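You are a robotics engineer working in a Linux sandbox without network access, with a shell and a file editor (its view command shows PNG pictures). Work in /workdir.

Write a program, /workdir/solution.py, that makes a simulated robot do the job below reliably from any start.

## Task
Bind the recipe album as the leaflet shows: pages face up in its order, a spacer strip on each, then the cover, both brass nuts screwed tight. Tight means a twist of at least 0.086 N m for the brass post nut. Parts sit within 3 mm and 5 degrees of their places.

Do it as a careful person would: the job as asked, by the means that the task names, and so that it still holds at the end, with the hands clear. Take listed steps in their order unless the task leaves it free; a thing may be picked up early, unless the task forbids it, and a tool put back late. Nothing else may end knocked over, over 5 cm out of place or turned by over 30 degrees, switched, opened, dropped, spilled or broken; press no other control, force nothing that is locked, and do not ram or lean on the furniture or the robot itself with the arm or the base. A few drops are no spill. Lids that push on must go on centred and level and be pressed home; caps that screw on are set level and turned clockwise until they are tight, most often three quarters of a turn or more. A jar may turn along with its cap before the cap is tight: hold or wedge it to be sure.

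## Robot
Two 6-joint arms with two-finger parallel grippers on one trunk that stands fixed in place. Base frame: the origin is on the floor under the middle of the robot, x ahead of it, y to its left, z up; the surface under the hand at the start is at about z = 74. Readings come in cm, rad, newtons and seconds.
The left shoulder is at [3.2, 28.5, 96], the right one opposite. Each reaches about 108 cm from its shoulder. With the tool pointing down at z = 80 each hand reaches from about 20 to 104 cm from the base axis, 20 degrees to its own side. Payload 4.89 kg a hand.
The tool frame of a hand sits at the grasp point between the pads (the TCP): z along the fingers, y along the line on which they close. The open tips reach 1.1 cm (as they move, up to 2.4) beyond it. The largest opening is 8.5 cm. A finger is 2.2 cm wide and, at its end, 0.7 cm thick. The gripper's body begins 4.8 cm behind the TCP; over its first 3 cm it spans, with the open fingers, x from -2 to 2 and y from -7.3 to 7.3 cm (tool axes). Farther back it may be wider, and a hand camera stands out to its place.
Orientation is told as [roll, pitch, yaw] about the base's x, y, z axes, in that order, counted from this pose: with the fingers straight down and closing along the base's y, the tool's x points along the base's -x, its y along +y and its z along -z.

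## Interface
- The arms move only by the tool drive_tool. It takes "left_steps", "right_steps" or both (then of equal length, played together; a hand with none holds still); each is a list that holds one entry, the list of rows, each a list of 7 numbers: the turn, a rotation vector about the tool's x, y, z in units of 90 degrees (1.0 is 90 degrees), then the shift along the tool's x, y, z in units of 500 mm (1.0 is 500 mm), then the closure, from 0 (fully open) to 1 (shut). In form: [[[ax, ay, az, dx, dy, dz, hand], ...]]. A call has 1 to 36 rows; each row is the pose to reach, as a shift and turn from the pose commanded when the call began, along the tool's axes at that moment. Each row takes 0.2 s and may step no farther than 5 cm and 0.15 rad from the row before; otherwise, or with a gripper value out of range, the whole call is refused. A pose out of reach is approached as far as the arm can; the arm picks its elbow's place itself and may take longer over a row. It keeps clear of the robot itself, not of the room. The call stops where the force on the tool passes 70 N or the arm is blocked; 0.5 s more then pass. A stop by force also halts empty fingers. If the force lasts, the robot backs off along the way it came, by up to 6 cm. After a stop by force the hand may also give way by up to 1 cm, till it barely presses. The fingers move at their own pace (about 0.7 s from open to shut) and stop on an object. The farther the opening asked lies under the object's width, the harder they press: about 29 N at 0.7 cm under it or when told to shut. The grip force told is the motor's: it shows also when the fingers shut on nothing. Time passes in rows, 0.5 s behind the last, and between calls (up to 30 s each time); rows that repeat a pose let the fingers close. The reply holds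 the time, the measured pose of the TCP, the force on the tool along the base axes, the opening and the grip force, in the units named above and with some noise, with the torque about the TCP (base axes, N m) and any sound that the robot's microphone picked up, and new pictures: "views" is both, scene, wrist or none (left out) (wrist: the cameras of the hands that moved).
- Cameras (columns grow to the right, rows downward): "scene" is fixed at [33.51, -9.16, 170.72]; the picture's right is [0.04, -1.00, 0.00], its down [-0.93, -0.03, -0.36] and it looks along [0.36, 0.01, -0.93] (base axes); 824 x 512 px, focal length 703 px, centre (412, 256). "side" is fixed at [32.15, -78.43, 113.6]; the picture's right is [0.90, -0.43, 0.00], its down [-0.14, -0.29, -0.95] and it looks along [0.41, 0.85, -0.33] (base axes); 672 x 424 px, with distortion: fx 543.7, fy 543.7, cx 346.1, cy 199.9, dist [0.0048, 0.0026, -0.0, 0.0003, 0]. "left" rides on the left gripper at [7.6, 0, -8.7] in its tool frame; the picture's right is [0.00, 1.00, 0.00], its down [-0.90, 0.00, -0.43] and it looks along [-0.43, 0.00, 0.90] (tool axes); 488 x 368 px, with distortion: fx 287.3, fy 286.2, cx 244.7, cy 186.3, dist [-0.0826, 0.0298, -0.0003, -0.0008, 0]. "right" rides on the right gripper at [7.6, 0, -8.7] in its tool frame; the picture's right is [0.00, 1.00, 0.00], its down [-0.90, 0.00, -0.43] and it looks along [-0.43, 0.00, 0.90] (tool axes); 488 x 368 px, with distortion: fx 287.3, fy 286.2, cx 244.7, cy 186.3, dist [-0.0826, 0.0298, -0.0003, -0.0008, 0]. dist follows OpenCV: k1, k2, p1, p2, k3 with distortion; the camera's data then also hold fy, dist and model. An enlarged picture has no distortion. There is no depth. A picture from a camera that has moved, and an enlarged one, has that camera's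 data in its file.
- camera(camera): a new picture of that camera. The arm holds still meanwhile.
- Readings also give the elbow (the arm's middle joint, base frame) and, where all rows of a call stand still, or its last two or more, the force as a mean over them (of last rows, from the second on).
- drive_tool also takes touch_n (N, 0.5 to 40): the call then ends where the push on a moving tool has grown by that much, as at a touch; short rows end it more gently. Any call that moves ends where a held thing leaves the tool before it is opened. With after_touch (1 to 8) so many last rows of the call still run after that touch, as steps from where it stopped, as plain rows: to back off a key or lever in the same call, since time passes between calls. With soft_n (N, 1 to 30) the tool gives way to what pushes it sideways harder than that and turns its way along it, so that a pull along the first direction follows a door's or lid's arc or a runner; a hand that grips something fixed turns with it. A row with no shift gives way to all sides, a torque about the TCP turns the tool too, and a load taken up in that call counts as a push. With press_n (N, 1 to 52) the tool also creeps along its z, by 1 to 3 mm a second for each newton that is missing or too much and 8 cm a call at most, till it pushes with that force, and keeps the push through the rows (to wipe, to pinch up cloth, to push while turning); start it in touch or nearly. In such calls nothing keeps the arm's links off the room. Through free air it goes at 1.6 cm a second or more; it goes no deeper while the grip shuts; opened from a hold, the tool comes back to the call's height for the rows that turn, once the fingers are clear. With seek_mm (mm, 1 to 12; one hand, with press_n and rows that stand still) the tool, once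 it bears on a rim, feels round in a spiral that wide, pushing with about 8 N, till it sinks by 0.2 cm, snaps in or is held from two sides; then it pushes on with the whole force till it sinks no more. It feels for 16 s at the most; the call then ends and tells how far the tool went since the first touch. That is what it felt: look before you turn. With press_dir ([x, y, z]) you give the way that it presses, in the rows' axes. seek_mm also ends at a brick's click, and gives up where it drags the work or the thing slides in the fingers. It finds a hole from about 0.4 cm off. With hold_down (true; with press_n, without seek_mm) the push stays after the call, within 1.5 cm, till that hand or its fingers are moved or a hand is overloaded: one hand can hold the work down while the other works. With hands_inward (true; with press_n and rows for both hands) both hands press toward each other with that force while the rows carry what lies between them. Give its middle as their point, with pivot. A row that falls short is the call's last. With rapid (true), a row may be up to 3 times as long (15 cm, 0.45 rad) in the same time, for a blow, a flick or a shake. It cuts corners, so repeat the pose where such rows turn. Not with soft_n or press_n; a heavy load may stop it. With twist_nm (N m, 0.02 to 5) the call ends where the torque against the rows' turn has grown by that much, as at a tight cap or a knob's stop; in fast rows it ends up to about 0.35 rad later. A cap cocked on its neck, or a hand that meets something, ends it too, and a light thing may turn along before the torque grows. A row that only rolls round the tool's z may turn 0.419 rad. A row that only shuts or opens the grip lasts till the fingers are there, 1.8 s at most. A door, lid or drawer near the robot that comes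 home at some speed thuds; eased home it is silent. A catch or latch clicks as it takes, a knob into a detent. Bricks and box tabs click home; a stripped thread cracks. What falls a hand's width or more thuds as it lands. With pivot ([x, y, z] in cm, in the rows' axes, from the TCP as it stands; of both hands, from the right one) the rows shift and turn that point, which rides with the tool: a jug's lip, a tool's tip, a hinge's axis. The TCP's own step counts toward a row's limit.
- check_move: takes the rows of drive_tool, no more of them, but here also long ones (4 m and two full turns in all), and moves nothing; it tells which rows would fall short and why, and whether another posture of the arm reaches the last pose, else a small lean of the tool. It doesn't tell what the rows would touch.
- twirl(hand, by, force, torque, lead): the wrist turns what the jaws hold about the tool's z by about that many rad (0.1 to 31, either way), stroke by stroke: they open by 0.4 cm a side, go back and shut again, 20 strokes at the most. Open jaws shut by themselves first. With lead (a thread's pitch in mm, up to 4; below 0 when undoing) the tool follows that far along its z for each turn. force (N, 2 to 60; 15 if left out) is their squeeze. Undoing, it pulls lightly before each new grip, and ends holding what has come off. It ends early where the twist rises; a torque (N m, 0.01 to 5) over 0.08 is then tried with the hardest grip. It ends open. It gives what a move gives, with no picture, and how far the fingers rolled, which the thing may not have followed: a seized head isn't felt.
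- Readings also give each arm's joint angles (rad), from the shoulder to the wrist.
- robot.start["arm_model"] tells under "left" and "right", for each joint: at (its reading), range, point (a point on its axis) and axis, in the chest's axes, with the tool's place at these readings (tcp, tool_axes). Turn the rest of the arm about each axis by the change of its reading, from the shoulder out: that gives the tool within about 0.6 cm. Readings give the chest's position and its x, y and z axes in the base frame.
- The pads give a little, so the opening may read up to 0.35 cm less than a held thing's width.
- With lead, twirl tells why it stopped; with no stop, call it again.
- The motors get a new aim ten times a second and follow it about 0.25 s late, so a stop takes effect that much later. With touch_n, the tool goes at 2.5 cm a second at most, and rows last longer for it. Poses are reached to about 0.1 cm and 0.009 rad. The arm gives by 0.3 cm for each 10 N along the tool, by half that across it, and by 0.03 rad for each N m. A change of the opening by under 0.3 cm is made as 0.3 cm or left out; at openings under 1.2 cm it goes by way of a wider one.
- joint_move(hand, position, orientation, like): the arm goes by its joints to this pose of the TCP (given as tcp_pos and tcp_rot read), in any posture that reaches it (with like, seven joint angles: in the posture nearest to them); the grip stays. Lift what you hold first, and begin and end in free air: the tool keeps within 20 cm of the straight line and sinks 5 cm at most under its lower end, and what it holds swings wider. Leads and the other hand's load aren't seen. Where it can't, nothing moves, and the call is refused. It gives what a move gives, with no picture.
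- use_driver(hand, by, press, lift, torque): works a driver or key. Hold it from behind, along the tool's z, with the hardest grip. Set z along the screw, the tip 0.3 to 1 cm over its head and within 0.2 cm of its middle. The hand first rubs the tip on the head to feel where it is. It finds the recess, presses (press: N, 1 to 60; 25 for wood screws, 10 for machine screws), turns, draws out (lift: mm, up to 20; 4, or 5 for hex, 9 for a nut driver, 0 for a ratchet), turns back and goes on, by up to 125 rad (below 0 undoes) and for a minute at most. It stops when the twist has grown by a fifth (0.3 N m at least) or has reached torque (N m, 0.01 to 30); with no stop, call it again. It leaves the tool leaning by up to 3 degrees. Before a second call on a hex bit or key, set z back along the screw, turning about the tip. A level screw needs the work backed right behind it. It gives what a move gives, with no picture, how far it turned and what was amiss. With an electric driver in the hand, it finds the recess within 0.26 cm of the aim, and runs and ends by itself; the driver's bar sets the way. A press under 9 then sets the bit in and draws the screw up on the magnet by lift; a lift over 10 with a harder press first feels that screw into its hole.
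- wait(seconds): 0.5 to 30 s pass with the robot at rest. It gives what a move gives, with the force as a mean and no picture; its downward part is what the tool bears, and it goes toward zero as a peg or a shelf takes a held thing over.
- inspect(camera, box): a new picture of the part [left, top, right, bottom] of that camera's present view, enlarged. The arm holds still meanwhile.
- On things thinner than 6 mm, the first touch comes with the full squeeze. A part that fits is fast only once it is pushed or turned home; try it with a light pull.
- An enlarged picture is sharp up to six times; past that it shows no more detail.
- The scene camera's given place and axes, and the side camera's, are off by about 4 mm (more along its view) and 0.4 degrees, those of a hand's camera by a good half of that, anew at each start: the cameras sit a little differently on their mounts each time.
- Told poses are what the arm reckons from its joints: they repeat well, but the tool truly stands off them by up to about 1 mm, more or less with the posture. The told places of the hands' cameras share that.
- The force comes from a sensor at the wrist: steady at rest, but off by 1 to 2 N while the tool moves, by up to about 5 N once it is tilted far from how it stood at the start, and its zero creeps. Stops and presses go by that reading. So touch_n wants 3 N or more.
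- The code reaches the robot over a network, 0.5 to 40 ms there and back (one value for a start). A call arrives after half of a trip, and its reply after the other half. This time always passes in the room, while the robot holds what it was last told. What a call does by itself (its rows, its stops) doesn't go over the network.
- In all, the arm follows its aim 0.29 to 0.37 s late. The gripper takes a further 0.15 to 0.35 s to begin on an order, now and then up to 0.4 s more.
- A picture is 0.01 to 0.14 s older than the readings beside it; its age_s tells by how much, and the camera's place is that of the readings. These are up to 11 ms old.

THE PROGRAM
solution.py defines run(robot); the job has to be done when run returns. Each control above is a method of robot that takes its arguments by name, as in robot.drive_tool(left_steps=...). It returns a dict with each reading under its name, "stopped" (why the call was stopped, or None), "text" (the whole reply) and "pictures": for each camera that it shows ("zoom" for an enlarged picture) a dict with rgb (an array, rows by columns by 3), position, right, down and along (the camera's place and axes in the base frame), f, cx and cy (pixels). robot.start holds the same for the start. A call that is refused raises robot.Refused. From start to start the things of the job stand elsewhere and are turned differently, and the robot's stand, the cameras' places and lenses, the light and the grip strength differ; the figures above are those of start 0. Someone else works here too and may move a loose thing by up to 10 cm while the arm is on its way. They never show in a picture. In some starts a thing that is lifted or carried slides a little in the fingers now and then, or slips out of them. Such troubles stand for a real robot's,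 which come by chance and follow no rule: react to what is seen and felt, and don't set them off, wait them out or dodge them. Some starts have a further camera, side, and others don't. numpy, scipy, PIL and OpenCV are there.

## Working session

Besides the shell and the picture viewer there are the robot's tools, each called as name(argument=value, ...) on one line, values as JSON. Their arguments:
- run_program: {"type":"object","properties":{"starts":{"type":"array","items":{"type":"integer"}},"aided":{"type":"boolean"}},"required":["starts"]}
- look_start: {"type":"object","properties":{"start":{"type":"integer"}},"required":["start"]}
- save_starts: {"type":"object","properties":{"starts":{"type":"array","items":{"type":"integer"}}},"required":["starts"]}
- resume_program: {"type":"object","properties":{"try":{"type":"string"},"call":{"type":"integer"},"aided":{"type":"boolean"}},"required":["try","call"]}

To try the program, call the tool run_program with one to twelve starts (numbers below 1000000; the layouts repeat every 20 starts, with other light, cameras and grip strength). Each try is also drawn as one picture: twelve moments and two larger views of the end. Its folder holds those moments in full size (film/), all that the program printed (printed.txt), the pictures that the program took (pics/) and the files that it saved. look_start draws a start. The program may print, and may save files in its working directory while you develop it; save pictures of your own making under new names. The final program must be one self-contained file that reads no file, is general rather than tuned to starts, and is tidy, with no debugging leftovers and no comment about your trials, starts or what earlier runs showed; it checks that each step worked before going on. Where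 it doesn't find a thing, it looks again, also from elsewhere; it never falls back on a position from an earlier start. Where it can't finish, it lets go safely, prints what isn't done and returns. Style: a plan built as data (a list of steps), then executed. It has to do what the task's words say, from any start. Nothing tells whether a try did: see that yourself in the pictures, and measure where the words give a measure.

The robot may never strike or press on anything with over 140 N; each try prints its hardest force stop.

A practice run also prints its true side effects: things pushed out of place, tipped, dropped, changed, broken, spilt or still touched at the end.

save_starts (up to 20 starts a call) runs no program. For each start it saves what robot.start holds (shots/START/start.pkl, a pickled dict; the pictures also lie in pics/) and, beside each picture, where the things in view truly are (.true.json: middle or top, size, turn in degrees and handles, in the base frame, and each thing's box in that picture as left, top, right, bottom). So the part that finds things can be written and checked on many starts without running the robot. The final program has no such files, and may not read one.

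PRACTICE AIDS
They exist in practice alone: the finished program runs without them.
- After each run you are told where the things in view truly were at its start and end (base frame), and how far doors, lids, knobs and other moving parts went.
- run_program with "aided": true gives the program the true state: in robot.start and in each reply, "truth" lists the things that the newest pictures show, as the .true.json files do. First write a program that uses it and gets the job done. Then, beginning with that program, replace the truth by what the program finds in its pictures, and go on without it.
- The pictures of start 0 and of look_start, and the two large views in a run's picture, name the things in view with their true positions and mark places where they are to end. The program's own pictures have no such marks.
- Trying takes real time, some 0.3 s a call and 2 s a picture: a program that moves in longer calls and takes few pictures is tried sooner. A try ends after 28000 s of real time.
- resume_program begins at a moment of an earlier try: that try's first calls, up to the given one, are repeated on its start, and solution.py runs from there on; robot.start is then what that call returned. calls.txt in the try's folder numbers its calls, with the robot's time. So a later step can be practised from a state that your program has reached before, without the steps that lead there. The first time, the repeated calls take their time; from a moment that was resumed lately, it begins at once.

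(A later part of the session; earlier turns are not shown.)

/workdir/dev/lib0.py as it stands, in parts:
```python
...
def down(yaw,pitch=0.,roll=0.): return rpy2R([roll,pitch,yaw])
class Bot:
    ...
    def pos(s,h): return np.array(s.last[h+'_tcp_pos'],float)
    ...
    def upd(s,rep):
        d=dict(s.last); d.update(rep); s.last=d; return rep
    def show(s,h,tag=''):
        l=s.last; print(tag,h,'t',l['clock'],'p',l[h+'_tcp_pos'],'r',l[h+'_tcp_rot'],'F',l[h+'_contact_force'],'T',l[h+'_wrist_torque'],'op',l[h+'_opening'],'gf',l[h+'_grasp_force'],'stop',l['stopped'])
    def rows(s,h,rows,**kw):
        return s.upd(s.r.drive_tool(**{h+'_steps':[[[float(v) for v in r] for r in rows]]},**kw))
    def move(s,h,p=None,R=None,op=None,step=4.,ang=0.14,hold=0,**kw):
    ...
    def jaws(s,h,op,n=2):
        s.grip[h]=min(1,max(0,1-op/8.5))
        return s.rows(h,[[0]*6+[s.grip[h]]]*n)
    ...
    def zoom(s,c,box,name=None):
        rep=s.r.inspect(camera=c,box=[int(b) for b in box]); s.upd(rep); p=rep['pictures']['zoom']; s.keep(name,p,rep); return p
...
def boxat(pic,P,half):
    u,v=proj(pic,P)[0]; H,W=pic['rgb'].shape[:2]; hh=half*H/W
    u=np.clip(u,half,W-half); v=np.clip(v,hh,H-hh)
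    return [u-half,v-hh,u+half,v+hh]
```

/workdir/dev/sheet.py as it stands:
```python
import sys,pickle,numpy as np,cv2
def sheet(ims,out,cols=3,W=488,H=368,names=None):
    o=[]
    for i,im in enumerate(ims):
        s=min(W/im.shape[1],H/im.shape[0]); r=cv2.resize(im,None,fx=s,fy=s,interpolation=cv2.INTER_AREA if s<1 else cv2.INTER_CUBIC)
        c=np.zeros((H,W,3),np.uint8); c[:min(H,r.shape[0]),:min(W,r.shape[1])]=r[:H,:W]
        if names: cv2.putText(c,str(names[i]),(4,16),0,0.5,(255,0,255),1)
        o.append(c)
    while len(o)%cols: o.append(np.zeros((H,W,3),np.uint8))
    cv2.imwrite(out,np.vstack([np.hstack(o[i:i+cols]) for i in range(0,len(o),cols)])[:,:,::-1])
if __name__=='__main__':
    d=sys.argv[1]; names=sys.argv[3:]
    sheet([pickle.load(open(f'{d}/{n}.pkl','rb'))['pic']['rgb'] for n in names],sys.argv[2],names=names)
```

```bash
cd /workdir; grep -vE "^    T " runs/004_start1/printed.txt | cut -c1-160 | head -75; grep -E "nut|twirl|bottom|grip" runs/004_start1/printed.txt | cut -c1-160| tail -32;  python3 dev/sheet.py runs/004_start1 dev/a1.png held0 after0 held1 after1 held2 after7 held8 nutheld end
```

```text
==== red recipe page left
   settle 0 [ 0.03 -0.04  0.03] [ 0.002 -0.007  0.006]
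   settle 1 [ 0.04  0.01 -0.09] [-0.009  0.    -0.003]
   settle 2 [0.02 0.   0.03] [0.003 0.002 0.005]
   settle 3 [0.02 0.   0.03] [ 0.004  0.002 -0.003]
grip left t 12.8 p [72.63, 29.01, 77.7] r [0.0, -0.005, -1.574] F [0.0, -0.7, 0.1] T [0.09, 0.0, 0.0] op 5.4 gf 35.9 stop None
lift left t 14.0 p [72.71, 29.02, 82.34] r [-0.002, 0.003, -1.565] F [0.3, -1.0, -0.9] T [0.15, 0.04, 0.0] op 5.4 gf 35.8 stop None
   settle 0 [-0.05 -0.06  0.03] [-0.002 -0.001 -0.002]
   settle 1 [-0.03 -0.02  0.02] [-0.002 -0.001 -0.002]
   settle 2 [ 0.07  0.1  -0.11] [-0.002 -0.001 -0.002]
   settle 3 [ 0.01 -0.02  0.04] [0.007 0.002 0.007]
down left t 23.6 p [63.97, 5.98, 78.5] r [0.0, -0.002, -1.572] F [0.4, -0.8, 0.5] T [0.11, 0.04, 0.02] op 5.4 gf 36.5 stop stopped in row 18 (left hand): the fo
  bottom at 76.66 top 76.5
wait left t 24.6 p [63.97, 5.98, 78.5] r [0.0, -0.002, -1.572] F [-0.2, -0.9, 0.5] T [0.13, -0.01, 0.02] op 5.4 gf 36.5 stop None
open left t 26.0 p [63.97, 5.98, 78.5] r [0.0, -0.002, -1.572] F [0.0, -0.9, 0.4] T [0.12, 0.01, 0.02] op 6.29 gf 0.0 stop None
==== spacer strip right
   settle 0 [-0.02 -0.06  0.03] [0.004 0.002 0.005]
   settle 1 [ 0.08  0.07 -0.05] [-0.003  0.    -0.004]
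   settle 2 [-0.02 -0.05  0.06] [-0.003 -0.     0.005]
   settle 3 [-0.03  0.04 -0.04] [ 0.005  0.002 -0.004]
grip right t 38.9 p [55.5, 5.92, 78.18] r [0.0, 0.004, 1.576] F [0.0, 0.2, 0.0] T [-0.01, 0.02, -0.02] op 1.39 gf 27.6 stop None
lift right t 40.1 p [55.53, 6.04, 82.72] r [0.0, 0.003, 1.567] F [0.3, 0.2, -0.1] T [-0.03, 0.05, -0.03] op 1.39 gf 28.0 stop None
   settle 0 [-0.05 -0.05 -0.04] [ 0.005  0.002 -0.004]
   settle 1 [0.01 0.09 0.07] [-0.003 -0.     0.005]
   settle 2 [-0.01 -0.07 -0.03] [ 0.005 -0.005 -0.004]
   settle 3 [ 0.04  0.06 -0.03] [-0.005  0.002  0.007]
down right t 46.7 p [66.04, 5.99, 80.99] r [-0.005, -0.004, 1.569] F [-0.2, 0.7, 1.4] T [-0.05, -0.02, 0.02] op 1.39 gf 28.2 stop stopped in row 9 (right hand):
  bottom at 78.77125 top 76.7
wait right t 47.7 p [66.04, 5.98, 80.99] r [-0.005, -0.004, 1.569] F [0.2, 0.5, 1.3] T [-0.05, 0.02, 0.02] op 1.39 gf 28.5 stop None
open right t 49.1 p [65.94, 5.96, 80.99] r [-0.005, -0.004, 1.569] F [0.2, 0.1, 0.3] T [-0.01, 0.05, 0.01] op 2.21 gf 0.1 stop None
==== yellow recipe page right
   settle 0 [-0.03 -0.03  0.03] [-0.003  0.002  0.005]
   settle 1 [0.03 0.09 0.03] [ 0.005 -0.005 -0.003]
   settle 2 [-0.05 -0.03 -0.05] [-0.004  0.002 -0.004]
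   settle 3 [ 0.04  0.09 -0.06] [-0.004  0.002 -0.004]
grip right t 63.6 p [72.68, -17.02, 77.77] r [-0.005, -0.005, 1.576] F [0.3, 0.2, 0.3] T [-0.04, 0.04, 0.01] op 5.4 gf 36.1 stop None
lift right t 64.8 p [72.68, -17.01, 82.33] r [0.004, -0.005, 1.576] F [0.2, 0.3, -0.7] T [-0.05, 0.03, -0.01] op 5.4 gf 36.0 stop None
   settle 0 [ 0.2   0.04 -0.15] [-0.004  0.002 -0.004]
   settle 1 [-0.03 -0.01  0.05] [-0.003 -0.005 -0.004]
   settle 2 [-0.04 -0.01 -0.07] [0.005 0.005 0.005]
   settle 3 [0.08 0.   0.02] [-0.003 -0.005 -0.004]
down right t 73.9 p [63.99, 6.04, 78.85] r [0.004, -0.005, 1.576] F [0.1, 0.0, 0.4] T [0.02, 0.02, 0.02] op 5.4 gf 36.2 stop stopped in row 16 (right hand): the
  bottom at 77.00999999999999 top 77.0
wait right t 74.9 p [63.99, 6.04, 78.85] r [0.004, -0.005, 1.576] F [0.2, 0.1, 0.4] T [-0.01, 0.04, 0.01] op 5.4 gf 36.3 stop None
open right t 76.3 p [63.99, 6.04, 78.86] r [0.004, -0.005, 1.576] F [0.1, 0.0, 0.7] T [0.0, 0.01, 0.01] op 6.29 gf 0.1 stop None
==== spacer strip right
   settle 0 [0.04 0.   0.06] [0.003 0.    0.007]
   settle 1 [-0.05  0.08 -0.04] [ 0.003 -0.    -0.002]
   settle 2 [ 0.01  0.   -0.03] [-0.005  0.    -0.002]
   settle 3 [0.04 0.   0.06] [ 0.004 -0.    -0.002]
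grip right t 90.1 p [50.92, 6.0, 78.08] r [-0.002, 0.005, 1.569] F [-0.1, 0.3, 0.4] T [-0.05, -0.01, -0.01] op 1.39 gf 26.9 stop None
lift right t 91.3 p [51.06, 6.0, 82.68] r [0.002, -0.002, 1.578] F [-0.1, 0.1, 0.3] T [-0.01, -0.03, -0.02] op 1.39 gf 26.6 stop None
   settle 0 [-0.03 -0.14  0.06] [0.002 0.    0.   ]
   settle 1 [ 0.05  0.09 -0.04] [ 0.002 -0.002  0.   ]
   settle 2 [-0.06 -0.02  0.07] [0.002 0.    0.   ]
   settle 3 [ 0.05  0.01 -0.02] [-0.007 -0.002  0.   ]
down right t 99.2 p [66.01, 6.0, 79.94] r [0.0, -0.002, 1.571] F [0.1, -0.1, 1.4] T [0.02, 0.0, -0.01] op 1.39 gf 26.4 stop stopped in row 14 (right hand): the 
  bottom at 77.72125 top 77.2
wait right t 100.2 p [66.01, 6.0, 79.94] r [-0.002, -0.002, 1.571] F [-0.2, -0.1, 1.3] T [0.03, -0.02, -0.01] op 1.39 gf 26.5 stop None
open right t 101.6 p [66.01, 6.0, 79.94] r [0.0, -0.002, 1.571] F [-0.2, -0.2, 0.6] T [0.03, -0.01, -0.01] op 2.21 gf 0.0 stop None
==== teal recipe page left
   settle 0 [-0.09  0.   -0.01] [-0.008 -0.     0.006]
   settle 1 [0.07 0.03 0.02] [ 0.     0.    -0.004]
   settle 2 [0.06 0.02 0.02] [ 0.     0.    -0.004]
   settle 3 [-0.06  0.02  0.01] [0.    0.    0.007]
grip left t 113.6 p [53.35, 28.93, 77.78] r [-0.002, 0.0, -1.573] F [-0.6, -1.0, 2.7] T [0.03, -0.05, 0.02] op 5.4 gf 36.4 stop None
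lift left t 114.8 p [53.25, 29.03, 82.28] r [-0.002, 0.0, -1.574] F [0.2, -0.7, -1.3] T [0.09, 0.03, -0.01] op 5.4 gf 36.3 stop None
   settle 0 [ 0.08 -0.01 -0.  ] [-0.002 -0.005  0.006]
   settle 1 [0.   0.07 0.03] [ 0.005  0.002 -0.002]
   settle 2 [ 0.   -0.01 -0.01] [-0.002  0.003 -0.002]
down left t 121.9 p [64.07, 5.97, 79.42] r [0.005, 0.0, -1.572] F [-0.1, -0.9, 0.5] T [0.13, -0.02, 0.01] op 5.4 gf 35.8 stop stopped in row 13 (left hand): the
  bottom at 77.58 top 77.5
wait left t 122.9 p [64.07, 5.97, 79.42] r [0.005, 0.0, -1.572] F [-0.2, -0.7, 0.1] T [0.09, -0.03, 0.02] op 5.4 gf 36.1 stop None
open left t 124.5 p [64.07, 5.97, 79.42] r [0.005, 0.0, -1.572] F [-0.2, -0.6, 0.2] T [0.08, -0.03, 0.02] op 6.29 gf 0.1 stop None
==== spacer strip right
grip left t 12.8 p [72.63, 29.01, 77.7] r [0.0, -0.005, -1.574] F [0.0, -0.7, 0.1] T [0.09, 0.0, 0.0] op 5.4 gf 35.9 stop None
  bottom at 76.66 top 76.5
grip right t 38.9 p [55.5, 5.92, 78.18] r [0.0, 0.004, 1.576] F [0.0, 0.2, 0.0] T [-0.01, 0.02, -0.02] op 1.39 gf 27.6 stop None
  bottom at 78.77125 top 76.7
grip right t 63.6 p [72.68, -17.02, 77.77] r [-0.005, -0.005, 1.576] F [0.3, 0.2, 0.3] T [-0.04, 0.04, 0.01] op 5.4 gf 36.1 stop None
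  bottom at 77.00999999999999 top 77.0
grip right t 90.1 p [50.92, 6.0, 78.08] r [-0.002, 0.005, 1.569] F [-0.1, 0.3, 0.4] T [-0.05, -0.01, -0.01] op 1.39 gf 26.9 stop None
  bottom at 77.72125 top 77.2
grip left t 113.6 p [53.35, 28.93, 77.78] r [-0.002, 0.0, -1.573] F [-0.6, -1.0, 2.7] T [0.03, -0.05, 0.02] op 5.4 gf 36.4 stop None
  bottom at 77.58 top 77.5
grip right t 135.2 p [55.52, -16.99, 78.11] r [0.002, 0.0, 1.571] F [-0.3, 0.2, 0.7] T [-0.03, -0.04, 0.01] op 1.39 gf 25.3 stop None
  bottom at 78.22125 top 77.7
grip left t 159.9 p [63.01, 29.0, 77.79] r [0.0, 0.002, -1.564] F [0.1, -1.0, -0.2] T [0.13, 0.04, 0.01] op 5.4 gf 36.2 stop None
  bottom at 78.74 top 78.0
grip right t 182.1 p [51.05, -17.03, 78.18] r [0.0, 0.002, 1.571] F [0.0, -0.1, 0.5] T [0.02, -0.02, 0.0] op 1.39 gf 25.3 stop None
  bottom at 79.15125 top 78.2
grip right t 206.3 p [63.46, -17.01, 77.75] r [-0.003, 0.0, 1.567] F [-0.2, 0.5, 0.4] T [-0.08, 0.02, -0.01] op 5.4 gf 35.7 stop None
  bottom at 78.69 top 78.5
grip right t 232.2 p [71.1, -6.67, 77.71] r [-0.007, 0.0, 1.569] F [-0.2, 0.5, 0.1] T [-0.06, -0.01, 0.0] op 1.56 gf 26.2 stop None
  bottom at 79.21
    T brass post nut [66.1, 0.9, 79.8] -76.0 0 [79.2, 80.4]
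twirl right t 259.9 p [65.89, 1.08, 81.83] r [0.002, -0.002, -1.569] F [-0.1, 0.0, 0.4] T [0.02, 0.01, 0.01] op 2.47 gf 0.1 stop None
    T brass post nut [66.0, 1.0, 79.7] -75.0 0 [79.2, 80.3]
twirl right t 288.0 p [66.0, 0.99, 81.75] r [0.003, -0.009, -1.564] F [-0.5, 0.2, 0.2] T [-0.03, -0.04, 0.0] op 2.47 gf 0.0 stop None
    T brass post nut [66.1, 0.9, 79.6] -76.0 0 [79.1, 80.2]
twirl right t 315.6 p [66.0, 1.11, 81.71] r [-0.007, -0.011, -1.565] F [-0.6, -0.2, 0.3] T [0.02, -0.07, 0.02] op 2.47 gf 0.0 stop None
    T brass post nut [66.1, 0.9, 79.6] -75.0 0 [79.0, 80.1]
twirl right t 343.1 p [65.92, 0.95, 81.69] r [-0.01, -0.012, -1.566] F [-0.4, 0.1, 0.3] T [-0.02, -0.05, 0.01] op 2.47 gf 0.1 stop None
    T brass post nut [66.0, 0.9, 79.5] -75.0 0 [78.9, 80.0]
twirl right t 370.7 p [65.94, 1.05, 81.68] r [-0.01, -0.014, -1.567] F [-0.5, -0.1, 0.6] T [0.03, -0.04, 0.0] op 2.47 gf 0.1 stop None
    T brass post nut [66.0, 1.0, 79.4] -75.0 0 [78.9, 80.0]
```

View /workdir/dev/a1.png

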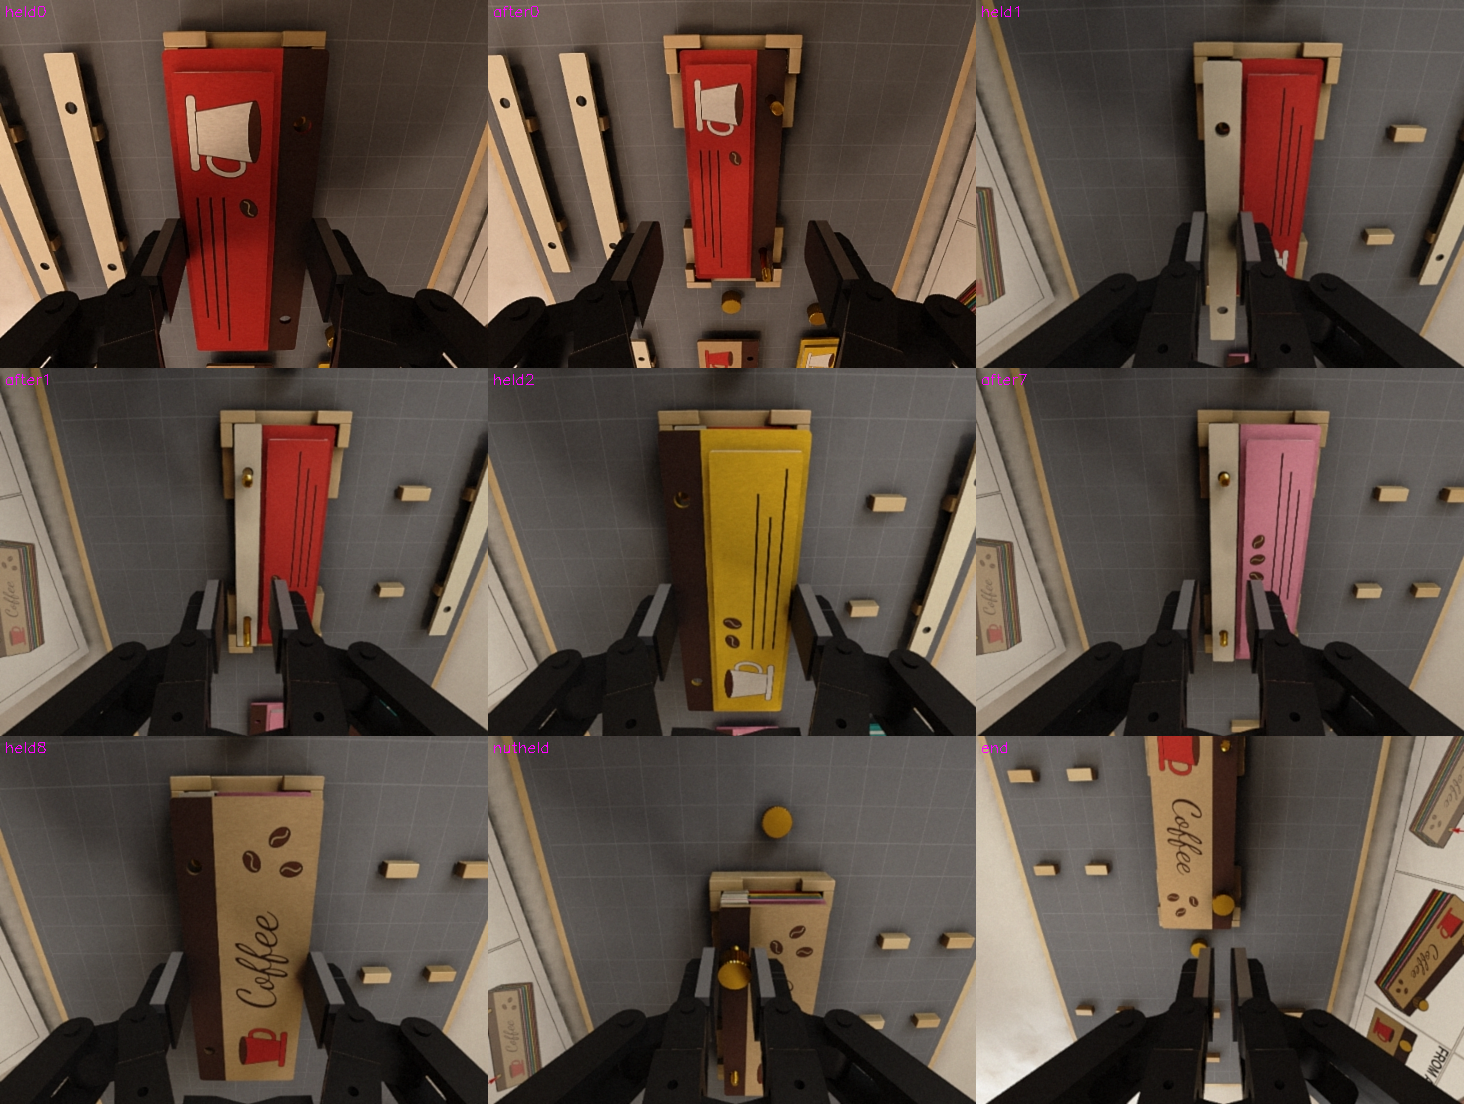

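```bash
cd /workdir; tail -36 runs/004_start1/calls.txt | tr '\n' ';'; ls -la --time-style=full-iso runs/004_start1/*.pkl | head -3; cat > dev/e4.py <<'E'
def run(robot):
    b=Bot(robot); t0=time.time()
    A=np.array([64,6,77.9])
    def truth(n=''):
        rep=robot.camera(camera='side')
        for t in rep['truth']:
            if 'nut' in t['name'] or 'back' in t['name']: print('    T',t['name'],t['centre'],t['yaw'],t['tilt'],t['foot_top_z'])
    h='right'; R=down(np.pi/2)
    b.show(h,'begin')
    for i in range(14):
        b.rows(h,[[0,0,0,0.02/50,0,0,b.grip[h]]]); print('x',b.last[h+'_tcp_pos'],b.last[h+'_tcp_rot'],b.last[h+'_joint angles'])
    for i in range(10):
        b.rows(h,[[0,0,0.002/(np.pi/2),0,0,0,b.grip[h]]]); print('rz',b.last[h+'_tcp_pos'],b.last[h+'_tcp_rot'],b.last[h+'_joint angles'])
    print('real',time.time()-t0,b.last['clock'])
    c=np.array([71.1,-6.7,75.6])
    zg=75.1+0.25+2.42
    b.move(h,[c[0],c[1],84],R,op=2.8)
    b.move(h,np.array([c[0],c[1],zg]),R)
    b.jaws(h,0.8); b.show(h,'grip')
    b.move(h,[c[0],c[1],zg+5],R,step=2)
    b.move(h,np.array([A[0]+2,A[1]-5,zg+4.8]),R)
    q=b.last[h+'_joint angles'][6]
    print('q',q)
    def roll(by,dz=0,**kw):
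        n=int(np.ceil(abs(by)/0.41))
        return b.rows(h,[[0,0,by*i/n/(np.pi/2),0,0,dz*i/n/50,b.grip[h]] for i in range(1,n+1)],**kw)
    roll(-2.9-q); b.show(h,'wound'); print(b.last[h+'_joint angles'])
    b.move(h,[A[0]+2,A[1]-5,zg+3.5],step=0.1,touch_n=4); b.show(h,'down'); print('  bottom at',b.pos(h)[2]-zg+75.1)
    truth()
    print('real',time.time()-t0,b.last['clock'])
    for i in range(9):
        try: rep=roll(5.8,0.08*5.8/6.283,twist_nm=0.07)
        except robot.Refused as e: print(e); return
        b.show(h,'stroke'); print(b.last[h+'_joint angles'])
        if rep['stopped']: break
        b.jaws(h,2.4,1); roll(-5.8); b.jaws(h,0.8,1); b.show(h,'regrip')
        print('real',time.time()-t0,b.last['clock'])
    truth()
    b.upd(robot.wait(seconds=1)); b.show(h,'wait')
    b.jaws(h,2.4,1);b.upd(robot.wait(seconds=1)); b.show(h,'wait open')
    truth()
    for tq in [0.12,0.12,0.2]:
        rep=b.upd(robot.twirl(hand=h,by=2,force=15,torque=tq,lead=0.8)); b.show(h,'twirl'); print([l for l in rep['text'].split('\n') if not l.startswith(('left','right_','chest'))])
        truth()
    print('real',time.time()-t0,b.last['clock'])
E
cat dev/lib0.py dev/e4.py > solution.py
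```

```text
176 214.2 s camera;177 216.3 s drive_tool;178 217.3 s wait;179 218.7 s drive_tool;180 219.7 s drive_tool;181 219.7 s camera;182 219.8 s camera;183 222.6 s drive_tool;184 225.8 s drive_tool;185 227.6 s drive_tool;186 228.4 s drive_tool;187 229.2 s drive_tool;188 230.0 s drive_tool;189 230.8 s drive_tool;190 232.2 s drive_tool;191 233.4 s drive_tool;192 234.6 s drive_tool;193 235.4 s drive_tool;194 236.2 s drive_tool;195 237.0 s drive_tool;196 237.8 s drive_tool;197 237.8 s camera;198 240.5 s drive_tool;199 240.5 s camera;200 259.9 s twirl;201 259.9 s camera;202 288.0 s twirl;203 288.1 s camera;204 315.6 s twirl;205 315.6 s camera;206 343.1 s twirl;207 343.1 s camera;208 370.7 s twirl;209 370.7 s camera;210 371.7 s drive_tool;211 371.7 s camera;-rw-r--r-- 1 agent agent 542634 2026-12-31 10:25:43.814386320 +0000 runs/004_start1/after0.pkl
-rw-r--r-- 1 agent agent 542799 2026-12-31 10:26:16.028947620 +0000 runs/004_start1/after1.pkl
-rw-r--r-- 1 agent agent 542965 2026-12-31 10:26:54.009556606 +0000 runs/004_start1/after2.pkl
```

```bash
cd /workdir; ls -lat --time-style=full-iso runs/004_start1/*.pkl | awk '{print $7,$9}' | head -5; tail -5 solution.py
```

```text
10:40:42.674518754 runs/004_start1/end.pkl
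10:31:49.915018049 runs/004_start1/nutheld.pkl
10:31:24.794777396 runs/004_start1/after8.pkl
10:31:05.273401400 runs/004_start1/held8.pkl
10:30:33.759713778 runs/004_start1/after7.pkl
    truth()
    for tq in [0.12,0.12,0.2]:
        rep=b.upd(robot.twirl(hand=h,by=2,force=15,torque=tq,lead=0.8)); b.show(h,'twirl'); print([l for l in rep['text'].split('\n') if not l.startswith(('left','right_','chest'))])
        truth()
    print('real',time.time()-t0,b.last['clock'])
```

resume_program(try="004_start1", call=183, aided=true)

```text
start 1: the program ran to its end; ended at 341 s after 60 calls; force stops 0; side effects: none; picture: runs/005_start1/film.png
truly, at the start (base frame, cm): red recipe page middle [72.7, 29.0, 76.1], turned -90.0 degrees; spacer strip middle [55.5, 6.0, 76.0], turned -90.0 degrees; yellow recipe page middle [72.7, -17.0, 76.1], turned -90.0 degrees; spacer strip middle [51.0, 6.0, 76.0], turned -90.0 degrees; teal recipe page middle [53.3, 29.0, 76.1], turned -90.0 degrees; spacer strip middle [55.5, -17.0, 76.0], turned -90.0 degrees; pink recipe page middle [63.0, 29.0, 76.1], turned -90.0 degrees; spacer strip middle [51.0, -17.0, 76.0], turned -90.0 degrees; album title cover middle [63.5, -17.0, 76.0], turned -90.0 degrees; brass post nut middle [71.1, -6.7, 75.6], turned -76.0 degrees; brass post nut middle [63.8, -5.1, 75.6], turned 149.0 degrees; album back cover middle [64.0, 6.0, 77.9], turned -90.0 degrees; grey project board middle [63.0, 6.0, 75.5], turned -90.0 degrees
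truly, at the end (base frame, cm): red recipe page middle [64.0, 6.0, 76.8], turned -89.0 degrees; spacer strip middle [65.9, 6.0, 76.9], turned -89.0 degrees; yellow recipe page middle [63.9, 6.0, 77.3], turned -89.0 degrees; spacer strip middle [66.0, 6.0, 77.4], turned -89.0 degrees; teal recipe page middle [63.9, 6.0, 77.8], turned -89.0 degrees; spacer strip middle [66.0, 6.0, 77.9], turned -89.0 degrees; pink recipe page middle [64.0, 5.9, 78.3], turned -89.0 degrees; spacer strip middle [65.9, 6.0, 78.4], turned -89.0 degrees; album title cover middle [64.1, 6.0, 78.8], turned -89.0 degrees; brass post nut middle [66.0, 1.0, 79.5], turned 8.0 degrees; brass post nut middle [63.8, -5.1, 75.6], turned 149.0 degrees; album back cover middle [64.0, 6.0, 77.9], turned -89.0 degrees; grey project board middle [63.0, 6.0, 75.5], turned -90.0 degrees; album leaflet middle [90.1, -4.1, 87.3], turned -89.0 degrees
003, -2.941] F [-0.1, 0.3, 0.2] T [-0.02, -0.03, 0.0] op 1.56 gf 25.1 stop None
real 207.3807647228241 297.5
stroke right t 300.2 p [66.0, 1.01, 81.56] r [0.0, -0.003, 1.307] F [-0.4, 0.3, 0.3] T [-0.03, -0.03, -0.06] op 1.56 gf 25.4 stop stopped in row 7 (right hand): the torque grew by the amount asked; the commanded pose is now the measured one
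[0.438, 0.763, 0.0, 1.372, 2.136, 1.567, -0.869]
    T brass post nut [66.1, 1.0, 79.5] 30.0 0 [78.9, 80.0]
    T brass post nut [63.8, -5.1, 75.6] 149.0 0 [75.1, 76.2]
    T album back cover [64.0, 6.0, 77.9] -89.0 0 [76.3, 79.6]
wait right t 301.7 p [66.0, 1.01, 81.56] r [0.0, -0.003, 1.309] F [-0.7, 0.4, 0.3] T [-0.06, -0.08, -0.02] op 1.56 gf 25.9 stop None
wait open right t 305.0 p [66.0, 1.01, 81.56] r [0.0, -0.003, 1.309] F [-0.6, 0.3, 0.2] T [-0.02, -0.06, 0.0] op 2.4 gf 0.0 stop None
    T brass post nut [66.1, 1.0, 79.5] 30.0 0 [78.9, 80.0]
    T brass post nut [63.8, -5.1, 75.6] 149.0 0 [75.1, 76.2]
    T album back cover [64.0, 6.0, 77.9] -89.0 0 [76.3, 79.6]
twirl right t 317.1 p [65.99, 1.02, 81.57] r [0.0, -0.004, 1.15] F [-0.6, 0.3, 0.2] T [-0.04, -0.1, -0.01] op 2.47 gf 0.1 stop the twist at the wrist rose to the torque asked for
['clock: 317.1', 'fingers rolled: 0.017', 'strokes: 2', 'stopped: the twist at the wrist rose to the torque asked for']
    T brass post nut [66.1, 1.0, 79.5] 21.0 0 [78.9, 80.0]
    T brass post nut [63.8, -5.1, 75.6] 149.0 0 [75.1, 76.2]
    T album back cover [64.0, 6.0, 77.9] -89.0 0 [76.3, 79.6]
twirl right t 329.1 p [65.98, 1.01, 81.57] r [0.0, -0.004, 1.059] F [-0.8, 0.2, 0.5] T [-0.01, -0.1, 0.01] op 2.47 gf 0.0 stop the twist at the wrist rose to the torque asked for
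['clock: 329.1', 'fingers rolled: 0.017', 'strokes: 2', 'stopped: the twist at the wrist rose to the torque asked for']
    T brass post nut [66.1, 1.0, 79.5] 16.0 0 [78.9, 80.0]
    T brass post nut [63.8, -5.1, 75.6] 149.0 0 [75.1, 76.2]
    T album back cover [64.0, 6.0, 77.9] -89.0 0 [76.3, 79.6]
twirl right t 341.4 p [65.96, 1.02, 81.58] r [0.0, -0.004, 0.881] F [-1.0, 0.0, 0.1] T [0.01, -0.1, 0.01] op 2.47 gf 0.1 stop the twist at the wrist rose to the torque asked for
['clock: 341.4', 'fingers rolled: 0.017', 'strokes: 2', 'stopped: the twist at the wrist rose to the torque asked for']
    T brass post nut [66.0, 1.0, 79.5] 8.0 0 [78.9, 80.0]
    T brass post nut [63.8, -5.1, 75.6] 149.0 0 [75.1, 76.2]
    T album back cover [64.0, 6.0, 77.9] -89.0 0 [76.3, 79.6]
real 387.2047333717346 341.4
```

```bash
cd /workdir; head -72 runs/005_start1/printed.txt | cut -c1-150
```

```text
begin right t 222.6 p [49.83, -31.95, 94.87] r [-0.002, 0.0, 1.569] F [-0.5, 0.2, 0.0] T [-0.02, -0.07, 0.0] op 6.29 gf 0.1 stop None
x [49.85, -31.95, 94.89] [0.0, 0.004, 1.569] [-0.075, -0.026, 0.0, 2.114, 2.087, 1.574, -1.644]
x [49.85, -32.02, 94.9] [0.0, 0.002, 1.569] [-0.077, -0.026, 0.0, 2.114, 2.087, 1.573, -1.646]
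x [49.85, -32.02, 94.91] [0.0, 0.002, 1.569] [-0.077, -0.026, 0.0, 2.114, 2.087, 1.573, -1.646]
x [49.85, -32.02, 94.9] [0.0, 0.002, 1.569] [-0.077, -0.026, 0.0, 2.114, 2.087, 1.573, -1.646]
x [49.86, -32.02, 94.9] [0.0, 0.002, 1.569] [-0.077, -0.026, 0.0, 2.114, 2.087, 1.573, -1.646]
x [49.85, -32.02, 94.9] [0.0, 0.002, 1.569] [-0.077, -0.026, 0.0, 2.114, 2.087, 1.573, -1.646]
x [49.87, -32.12, 94.91] [0.0, 0.002, 1.569] [-0.08, -0.026, 0.0, 2.114, 2.087, 1.573, -1.649]
x [49.87, -32.12, 94.91] [0.0, 0.002, 1.569] [-0.08, -0.026, 0.0, 2.114, 2.087, 1.573, -1.649]
x [49.87, -32.12, 94.91] [0.0, 0.002, 1.569] [-0.08, -0.026, 0.0, 2.114, 2.087, 1.573, -1.649]
x [49.87, -32.12, 94.91] [0.0, 0.002, 1.569] [-0.08, -0.026, 0.0, 2.114, 2.087, 1.573, -1.649]
x [49.87, -32.12, 94.91] [0.0, 0.002, 1.569] [-0.08, -0.026, 0.0, 2.114, 2.087, 1.573, -1.649]
x [49.88, -32.23, 94.91] [0.0, 0.002, 1.569] [-0.082, -0.026, 0.0, 2.114, 2.087, 1.573, -1.651]
x [49.88, -32.23, 94.91] [0.0, 0.002, 1.569] [-0.082, -0.026, 0.0, 2.114, 2.087, 1.573, -1.651]
x [49.88, -32.23, 94.91] [0.0, 0.002, 1.569] [-0.082, -0.026, 0.0, 2.114, 2.087, 1.573, -1.651]
rz [49.88, -32.23, 94.91] [0.0, 0.002, 1.569] [-0.082, -0.026, 0.0, 2.114, 2.087, 1.573, -1.651]
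rz [49.88, -32.23, 94.91] [0.0, 0.002, 1.569] [-0.082, -0.026, 0.0, 2.114, 2.087, 1.573, -1.651]
rz [49.89, -32.23, 94.91] [0.0, 0.002, 1.56] [-0.082, -0.026, 0.0, 2.114, 2.087, 1.573, -1.642]
rz [49.89, -32.23, 94.91] [0.0, 0.002, 1.56] [-0.082, -0.026, 0.0, 2.114, 2.087, 1.573, -1.642]
rz [49.88, -32.23, 94.91] [0.0, 0.002, 1.56] [-0.082, -0.026, 0.0, 2.114, 2.087, 1.573, -1.642]
rz [49.89, -32.23, 94.91] [0.0, 0.002, 1.56] [-0.082, -0.026, 0.0, 2.114, 2.087, 1.573, -1.642]
rz [49.89, -32.23, 94.91] [0.0, 0.002, 1.551] [-0.082, -0.026, 0.0, 2.114, 2.087, 1.573, -1.634]
rz [49.89, -32.23, 94.91] [0.0, 0.002, 1.551] [-0.082, -0.026, 0.0, 2.114, 2.087, 1.573, -1.634]
rz [49.89, -32.23, 94.91] [0.0, 0.002, 1.551] [-0.082, -0.026, 0.0, 2.114, 2.087, 1.573, -1.634]
rz [49.89, -32.23, 94.91] [0.0, 0.002, 1.551] [-0.082, -0.026, 0.0, 2.114, 2.087, 1.573, -1.634]
real 13.053943634033203 241.6
grip right t 248.1 p [71.11, -6.67, 77.71] r [-0.002, 0.005, 1.567] F [0.0, 0.1, 0.4] T [-0.01, 0.0, 0.0] op 1.56 gf 25.5 stop None
q -1.129
wound right t 252.3 p [65.93, 1.11, 82.61] r [0.002, -0.003, -2.939] F [-0.1, 0.0, -0.1] T [0.02, -0.01, 0.01] op 1.56 gf 26.1 stop None
[0.442, 0.754, 0.0, 1.356, 2.107, 1.571, -2.902]
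down right t 255.1 p [66.01, 1.01, 81.85] r [0.002, -0.003, -2.941] F [-0.4, 0.2, 1.0] T [0.01, -0.09, 0.04] op 1.56 gf 25.5 stop stopped in row 12 (r
  bottom at 79.17999999999999
    T brass post nut [66.0, 1.0, 79.8] 26.0 0 [79.2, 80.4]
    T brass post nut [63.8, -5.1, 75.6] 149.0 0 [75.1, 76.2]
    T album back cover [64.0, 6.0, 78.0] -90.0 0 [76.3, 79.6]
real 41.65796518325806 255.1
stroke right t 258.8 p [66.01, 0.98, 81.78] r [0.002, 0.0, -2.458] F [-0.5, 0.0, -0.2] T [0.01, -0.07, 0.03] op 1.56 gf 26.1 stop None
[0.44, 0.763, 0.0, 1.367, 2.129, 1.573, 2.897]
regrip right t 264.8 p [66.07, 1.05, 81.76] r [-0.003, -0.003, -2.939] F [-0.3, 0.2, 0.1] T [-0.01, -0.04, 0.01] op 1.56 gf 25.7 stop None
real 78.77619886398315 264.8
stroke right t 269.2 p [66.06, 1.0, 81.69] r [-0.001, -0.002, -2.461] F [-0.3, 0.1, 0.3] T [-0.06, -0.08, 0.0] op 1.56 gf 25.7 stop None
[0.438, 0.764, 0.0, 1.363, 2.126, 1.569, 2.899]
regrip right t 275.4 p [66.07, 1.03, 81.73] r [0.002, -0.002, -2.937] F [-0.3, 0.5, 0.0] T [-0.05, -0.04, 0.0] op 1.56 gf 26.3 stop None
real 118.15063667297363 275.4
stroke right t 281.0 p [66.07, 1.01, 81.66] r [0.002, -0.002, -2.456] F [-0.4, 0.1, 0.0] T [-0.05, -0.08, -0.03] op 1.56 gf 25.8 stop None
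[0.44, 0.766, 0.0, 1.363, 2.128, 1.574, 2.896]
regrip right t 287.1 p [66.07, 1.03, 81.65] r [0.002, -0.002, -2.939] F [-0.4, 0.6, -0.2] T [-0.06, -0.06, 0.01] op 1.56 gf 26.2 stop None
real 168.3002963066101 287.1
stroke right t 291.1 p [66.07, 1.0, 81.58] r [0.0, -0.003, -2.458] F [-0.7, 0.2, 0.1] T [-0.07, -0.12, -0.02] op 1.56 gf 25.4 stop None
[0.438, 0.766, 0.0, 1.363, 2.128, 1.571, 2.896]
regrip right t 297.5 p [66.07, 1.02, 81.61] r [0.002, -0.003, -2.941] F [-0.1, 0.3, 0.2] T [-0.02, -0.03, 0.0] op 1.56 gf 25.1 stop None
real 207.3807647228241 297.5
stroke right t 300.2 p [66.0, 1.01, 81.56] r [0.0, -0.003, 1.307] F [-0.4, 0.3, 0.3] T [-0.03, -0.03, -0.06] op 1.56 gf 25.4 stop stopped in row 7 (ri
[0.438, 0.763, 0.0, 1.372, 2.136, 1.567, -0.869]
    T brass post nut [66.1, 1.0, 79.5] 30.0 0 [78.9, 80.0]
    T brass post nut [63.8, -5.1, 75.6] 149.0 0 [75.1, 76.2]
    T album back cover [64.0, 6.0, 77.9] -89.0 0 [76.3, 79.6]
wait right t 301.7 p [66.0, 1.01, 81.56] r [0.0, -0.003, 1.309] F [-0.7, 0.4, 0.3] T [-0.06, -0.08, -0.02] op 1.56 gf 25.9 stop None
wait open right t 305.0 p [66.0, 1.01, 81.56] r [0.0, -0.003, 1.309] F [-0.6, 0.3, 0.2] T [-0.02, -0.06, 0.0] op 2.4 gf 0.0 stop None
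    T brass post nut [66.1, 1.0, 79.5] 30.0 0 [78.9, 80.0]
    T brass post nut [63.8, -5.1, 75.6] 149.0 0 [75.1, 76.2]
    T album back cover [64.0, 6.0, 77.9] -89.0 0 [76.3, 79.6]
twirl right t 317.1 p [65.99, 1.02, 81.57] r [0.0, -0.004, 1.15] F [-0.6, 0.3, 0.2] T [-0.04, -0.1, -0.01] op 2.47 gf 0.1 stop the twist at the wrist 
['clock: 317.1', 'fingers rolled: 0.017', 'strokes: 2', 'stopped: the twist at the wrist rose to the torque asked for']
    T brass post nut [66.1, 1.0, 79.5] 21.0 0 [78.9, 80.0]
    T brass post nut [63.8, -5.1, 75.6] 149.0 0 [75.1, 76.2]
    T album back cover [64.0, 6.0, 77.9] -89.0 0 [76.3, 79.6]
twirl right t 329.1 p [65.98, 1.01, 81.57] r [0.0, -0.004, 1.059] F [-0.8, 0.2, 0.5] T [-0.01, -0.1, 0.01] op 2.47 gf 0.0 stop the twist at the wrist 
['clock: 329.1', 'fingers rolled: 0.017', 'strokes: 2', 'stopped: the twist at the wrist rose to the torque asked for']
    T brass post nut [66.1, 1.0, 79.5] 16.0 0 [78.9, 80.0]
    T brass post nut [63.8, -5.1, 75.6] 149.0 0 [75.1, 76.2]
    T album back cover [64.0, 6.0, 77.9] -89.0 0 [76.3, 79.6]
```

```bash
cd /workdir; cat > dev/e5.py <<'E'
def run(robot):
    b=Bot(robot); t0=time.time()
    A=np.array([64,6,77.9])
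    def truth(n=''):
        rep=robot.camera(camera='side')
        for t in rep['truth']:
            if 'nut' in t['name'] or 'cover' in t['name']: print('    T',t['name'],t['centre'],t['yaw'],t['tilt'],t['foot_top_z'])
        return rep['pictures']['side']
    h='right'; R=down(np.pi/2)
    sp=truth()
    def side(n): b.zoom('side',boxat(sp,[66,2,78.5],40),n)
    side('z0')
    c=np.array([71.1,-6.7,75.6])
    zg=75.1+0.25+2.42
    b.move(h,[c[0],c[1],84],R,op=2.8)
    b.move(h,np.array([c[0],c[1],zg]),R)
    b.jaws(h,0.8); b.show(h,'grip')
    b.move(h,[c[0],c[1],zg+5],R,step=2)
    b.move(h,np.array([A[0]+2,A[1]-5,zg+4.8]),R)
    q=b.last[h+'_joint angles'][6]
    def roll(by,dz=0,**kw):
        n=int(np.ceil(abs(by)/0.41))
        return b.rows(h,[[0,0,by*i/n/(np.pi/2),0,0,dz*i/n/50,b.grip[h]] for i in range(1,n+1)],**kw)
    roll(-2.9-q); b.show(h,'wound'); print(b.last[h+'_joint angles'])
    b.move(h,[A[0]+2,A[1]-5,zg+3.5],step=0.1,touch_n=4); b.show(h,'down'); print('  bottom at',b.pos(h)[2]-zg+75.1)
    truth(); side('z1')
    for i in range(9):
        rep=roll(5.8,0.08*5.8/6.283,twist_nm=0.07)
        b.show(h,'stroke'); print(b.last[h+'_joint angles'])
        truth(); side(f'z{i+2}')
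        if rep['stopped']: break
        b.jaws(h,2.4,1); roll(-5.8); b.jaws(h,0.8,1)
    print('real',time.time()-t0,b.last['clock'])
    for i in range(12):
        b.rows(h,[[0,0,0.06/(np.pi/2),0,0,0,b.grip[h]]]*3); b.show(h,'inch')
    truth(); side('zend')
E
cat dev/lib0.py dev/e5.py > solution.py
```

```text
(no output)
```

resume_program(try="004_start1", call=183, aided=true)

```text
start 1: the program ran to its end; ended at 293 s after 52 calls; force stops 0; side effects: ra nut0 is still touched; picture: runs/006_start1/film.png
truly, at the start (base frame, cm): red recipe page middle [72.7, 29.0, 76.1], turned -90.0 degrees; spacer strip middle [55.5, 6.0, 76.0], turned -90.0 degrees; yellow recipe page middle [72.7, -17.0, 76.1], turned -90.0 degrees; spacer strip middle [51.0, 6.0, 76.0], turned -90.0 degrees; teal recipe page middle [53.3, 29.0, 76.1], turned -90.0 degrees; spacer strip middle [55.5, -17.0, 76.0], turned -90.0 degrees; pink recipe page middle [63.0, 29.0, 76.1], turned -90.0 degrees; spacer strip middle [51.0, -17.0, 76.0], turned -90.0 degrees; album title cover middle [63.5, -17.0, 76.0], turned -90.0 degrees; brass post nut middle [71.1, -6.7, 75.6], turned -76.0 degrees; brass post nut middle [63.8, -5.1, 75.6], turned 149.0 degrees; album back cover middle [64.0, 6.0, 77.9], turned -90.0 degrees; grey project board middle [63.0, 6.0, 75.5], turned -90.0 degrees
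truly, at the end (base frame, cm): red recipe page middle [64.0, 5.9, 76.8], turned -91.0 degrees; yellow recipe page middle [63.9, 6.0, 77.3], turned -91.0 degrees; spacer strip middle [66.0, 5.9, 77.4], turned -91.0 degrees; teal recipe page middle [63.9, 6.0, 77.8], turned -91.0 degrees; spacer strip middle [66.0, 5.9, 77.9], turned -91.0 degrees; pink recipe page middle [64.0, 5.9, 78.3], turned -91.0 degrees; spacer strip middle [66.0, 5.9, 78.4], turned -91.0 degrees; album title cover middle [64.0, 5.9, 78.8], turned -92.0 degrees; brass post nut middle [65.9, 0.9, 79.5], turned 15.0 degrees; brass post nut middle [63.8, -5.1, 75.6], turned 149.0 degrees; album back cover middle [64.0, 5.9, 77.9], turned -91.0 degrees; grey project board middle [63.0, 6.0, 75.5], turned -90.0 degrees; album leaflet middle [90.1, -4.1, 87.3], turned -89.0 degrees
le cover [64.0, 5.9, 78.7] -91.0 2 [78.5, 79.0]
    T brass post nut [63.8, -5.1, 75.6] 149.0 0 [75.1, 76.2]
    T album back cover [64.1, 5.9, 77.9] -90.0 0 [76.3, 79.6]
stroke right t 278.7 p [65.97, 1.0, 81.65] r [0.0, -0.002, 1.316] F [-0.5, 0.6, 0.2] T [0.0, -0.03, -0.06] op 1.56 gf 25.8 stop stopped in row 7 (right hand): the torque grew by the amount asked; the commanded pose is now the measured one
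[0.44, 0.763, 0.0, 1.37, 2.135, 1.569, -0.878]
    T album title cover [64.0, 5.9, 78.8] -90.0 0 [78.7, 78.9]
    T brass post nut [63.8, -5.1, 75.6] 149.0 0 [75.1, 76.2]
    T album back cover [64.0, 5.9, 77.9] -89.0 0 [76.3, 79.6]
real 205.68000864982605 278.7
inch right t 279.9 p [65.95, 1.0, 81.65] r [0.0, -0.002, 1.257] F [-1.1, 0.5, 0.0] T [-0.06, -0.09, 0.06] op 1.51 gf 25.1 stop None
inch right t 281.1 p [65.93, 1.03, 81.65] r [0.0, -0.002, 1.197] F [-0.9, 0.6, -0.1] T [-0.08, -0.04, 0.11] op 1.56 gf 25.4 stop None
inch right t 282.3 p [65.98, 1.04, 81.65] r [0.0, -0.002, 1.14] F [-0.9, 0.1, 0.3] T [-0.02, -0.09, 0.1] op 1.56 gf 25.0 stop None
inch right t 283.5 p [65.94, 1.04, 81.65] r [0.0, -0.002, 1.079] F [-1.7, 0.9, 0.3] T [-0.07, -0.1, 0.11] op 1.56 gf 25.8 stop None
inch right t 284.7 p [65.91, 1.05, 81.65] r [0.002, 0.0, 1.017] F [-1.7, 0.7, 0.2] T [-0.09, -0.07, 0.13] op 1.56 gf 25.7 stop None
inch right t 285.9 p [66.0, 1.0, 81.64] r [0.002, -0.002, 0.962] F [-1.3, 0.4, 0.4] T [-0.07, -0.08, 0.12] op 1.56 gf 25.8 stop None
inch right t 287.1 p [65.96, 1.01, 81.64] r [0.003, 0.0, 0.899] F [-1.2, 0.3, 0.3] T [0.0, -0.03, 0.12] op 1.61 gf 25.3 stop None
inch right t 288.3 p [65.92, 1.02, 81.63] r [0.004, 0.0, 0.838] F [-0.9, 0.6, 0.2] T [-0.06, -0.09, 0.1] op 1.61 gf 26.5 stop None
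inch right t 289.5 p [65.93, 1.02, 81.63] r [0.002, 0.0, 0.78] F [-0.3, 0.2, 0.3] T [-0.04, -0.06, 0.08] op 1.61 gf 26.5 stop None
inch right t 290.7 p [65.93, 1.01, 81.63] r [0.002, 0.0, 0.714] F [-0.5, 0.3, 0.2] T [-0.06, -0.11, 0.06] op 1.61 gf 26.7 stop None
inch right t 291.9 p [65.94, 1.01, 81.63] r [0.002, 0.0, 0.654] F [-0.3, 0.3, 0.0] T [-0.06, -0.05, 0.05] op 1.61 gf 26.1 stop None
inch right t 293.1 p [65.94, 1.01, 81.63] r [0.002, 0.0, 0.595] F [-0.3, 0.0, 0.0] T [-0.04, -0.08, 0.02] op 1.56 gf 25.6 stop None
    T album title cover [64.0, 5.9, 78.8] -92.0 0 [78.7, 78.9]
    T brass post nut [65.9, 0.9, 79.5] 15.0 0 [78.9, 80.0]
    T brass post nut [63.8, -5.1, 75.6] 149.0 0 [75.1, 76.2]
    T album back cover [64.0, 5.9, 77.9] -91.0 0 [76.3, 79.6]
```

```bash
cd /workdir; grep -v "63.8, -5.1" runs/006_start1/printed.txt | head -36 | cut -c1-150; python3 dev/sheet.py runs/006_start1 dev/a1.png z0 z1 z2 z3 z4 z5 z6 zend
```

```text
    T album title cover [64.1, 6.0, 78.7] -90.0 1 [78.5, 79.0]
    T brass post nut [71.1, -6.7, 75.6] -76.0 0 [75.1, 76.2]
    T album back cover [64.0, 6.0, 77.9] -90.0 0 [76.3, 79.6]
grip right t 227.7 p [71.08, -6.72, 77.79] r [0.0, 0.0, 1.569] F [-0.2, 0.1, 0.1] T [0.01, -0.02, 0.02] op 1.56 gf 25.4 stop None
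wound right t 231.7 p [65.97, 0.99, 82.55] r [-0.005, -0.003, -2.952] F [0.0, -0.3, 0.3] T [0.06, 0.0, 0.01] op 1.56 gf 25.5 stop None
[0.438, 0.752, 0.0, 1.361, 2.11, 1.566, -2.894]
down right t 234.2 p [65.99, 1.01, 81.93] r [-0.002, -0.005, -2.951] F [-0.4, 0.2, 0.6] T [-0.04, -0.09, 0.02] op 1.56 gf 25.7 stop stopped in row 10 
  bottom at 79.26
    T album title cover [64.0, 5.9, 78.7] -91.0 2 [78.5, 79.0]
    T brass post nut [66.0, 0.9, 79.8] 25.0 0 [79.2, 80.4]
    T album back cover [64.0, 6.0, 77.9] -90.0 0 [76.3, 79.6]
stroke right t 237.8 p [66.01, 1.0, 81.87] r [0.0, 0.002, -2.463] F [-0.6, 0.0, 0.4] T [-0.06, -0.11, 0.0] op 1.56 gf 25.9 stop None
[0.44, 0.761, 0.0, 1.368, 2.131, 1.569, 2.902]
    T album title cover [64.0, 5.9, 78.7] -91.0 2 [78.5, 79.0]
    T brass post nut [66.0, 0.9, 79.7] 53.0 0 [79.2, 80.3]
    T album back cover [64.0, 5.9, 77.9] -90.0 0 [76.3, 79.6]
stroke right t 247.8 p [65.99, 0.99, 81.76] r [-0.002, 0.002, -2.468] F [0.1, 0.6, 0.1] T [-0.07, -0.08, 0.01] op 1.56 gf 25.6 stop None
[0.438, 0.761, 0.0, 1.37, 2.133, 1.569, 2.906]
    T album title cover [64.0, 5.9, 78.7] -91.0 2 [78.5, 79.0]
    T album back cover [64.0, 5.9, 77.9] -90.0 0 [76.3, 79.6]
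stroke right t 259.2 p [66.03, 0.99, 81.73] r [0.0, 0.0, -2.464] F [-0.6, 0.0, 0.3] T [-0.02, -0.09, -0.01] op 1.56 gf 26.3 stop None
[0.44, 0.763, 0.0, 1.367, 2.129, 1.571, 2.902]
    T album title cover [64.0, 5.9, 78.7] -91.0 2 [78.5, 79.0]
    T album back cover [64.1, 5.9, 77.9] -90.0 0 [76.3, 79.6]
stroke right t 270.0 p [65.94, 0.97, 81.62] r [0.002, 0.0, -2.47] F [-0.2, 0.1, 0.3] T [0.0, 0.0, -0.02] op 1.56 gf 25.7 stop None
[0.44, 0.763, 0.0, 1.372, 2.135, 1.573, 2.909]
    T album title cover [64.0, 5.9, 78.7] -91.0 2 [78.5, 79.0]
    T album back cover [64.1, 5.9, 77.9] -90.0 0 [76.3, 79.6]
stroke right t 278.7 p [65.97, 1.0, 81.65] r [0.0, -0.002, 1.316] F [-0.5, 0.6, 0.2] T [0.0, -0.03, -0.06] op 1.56 gf 25.8 stop stopped in row 7 (righ
[0.44, 0.763, 0.0, 1.37, 2.135, 1.569, -0.878]
    T album title cover [64.0, 5.9, 78.8] -90.0 0 [78.7, 78.9]
    T album back cover [64.0, 5.9, 77.9] -89.0 0 [76.3, 79.6]
real 205.68000864982605 278.7
inch right t 279.9 p [65.95, 1.0, 81.65] r [0.0, -0.002, 1.257] F [-1.1, 0.5, 0.0] T [-0.06, -0.09, 0.06] op 1.51 gf 25.1 stop None
inch right t 281.1 p [65.93, 1.03, 81.65] r [0.0, -0.002, 1.197] F [-0.9, 0.6, -0.1] T [-0.08, -0.04, 0.11] op 1.56 gf 25.4 stop None
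inch right t 282.3 p [65.98, 1.04, 81.65] r [0.0, -0.002, 1.14] F [-0.9, 0.1, 0.3] T [-0.02, -0.09, 0.1] op 1.56 gf 25.0 stop None
```

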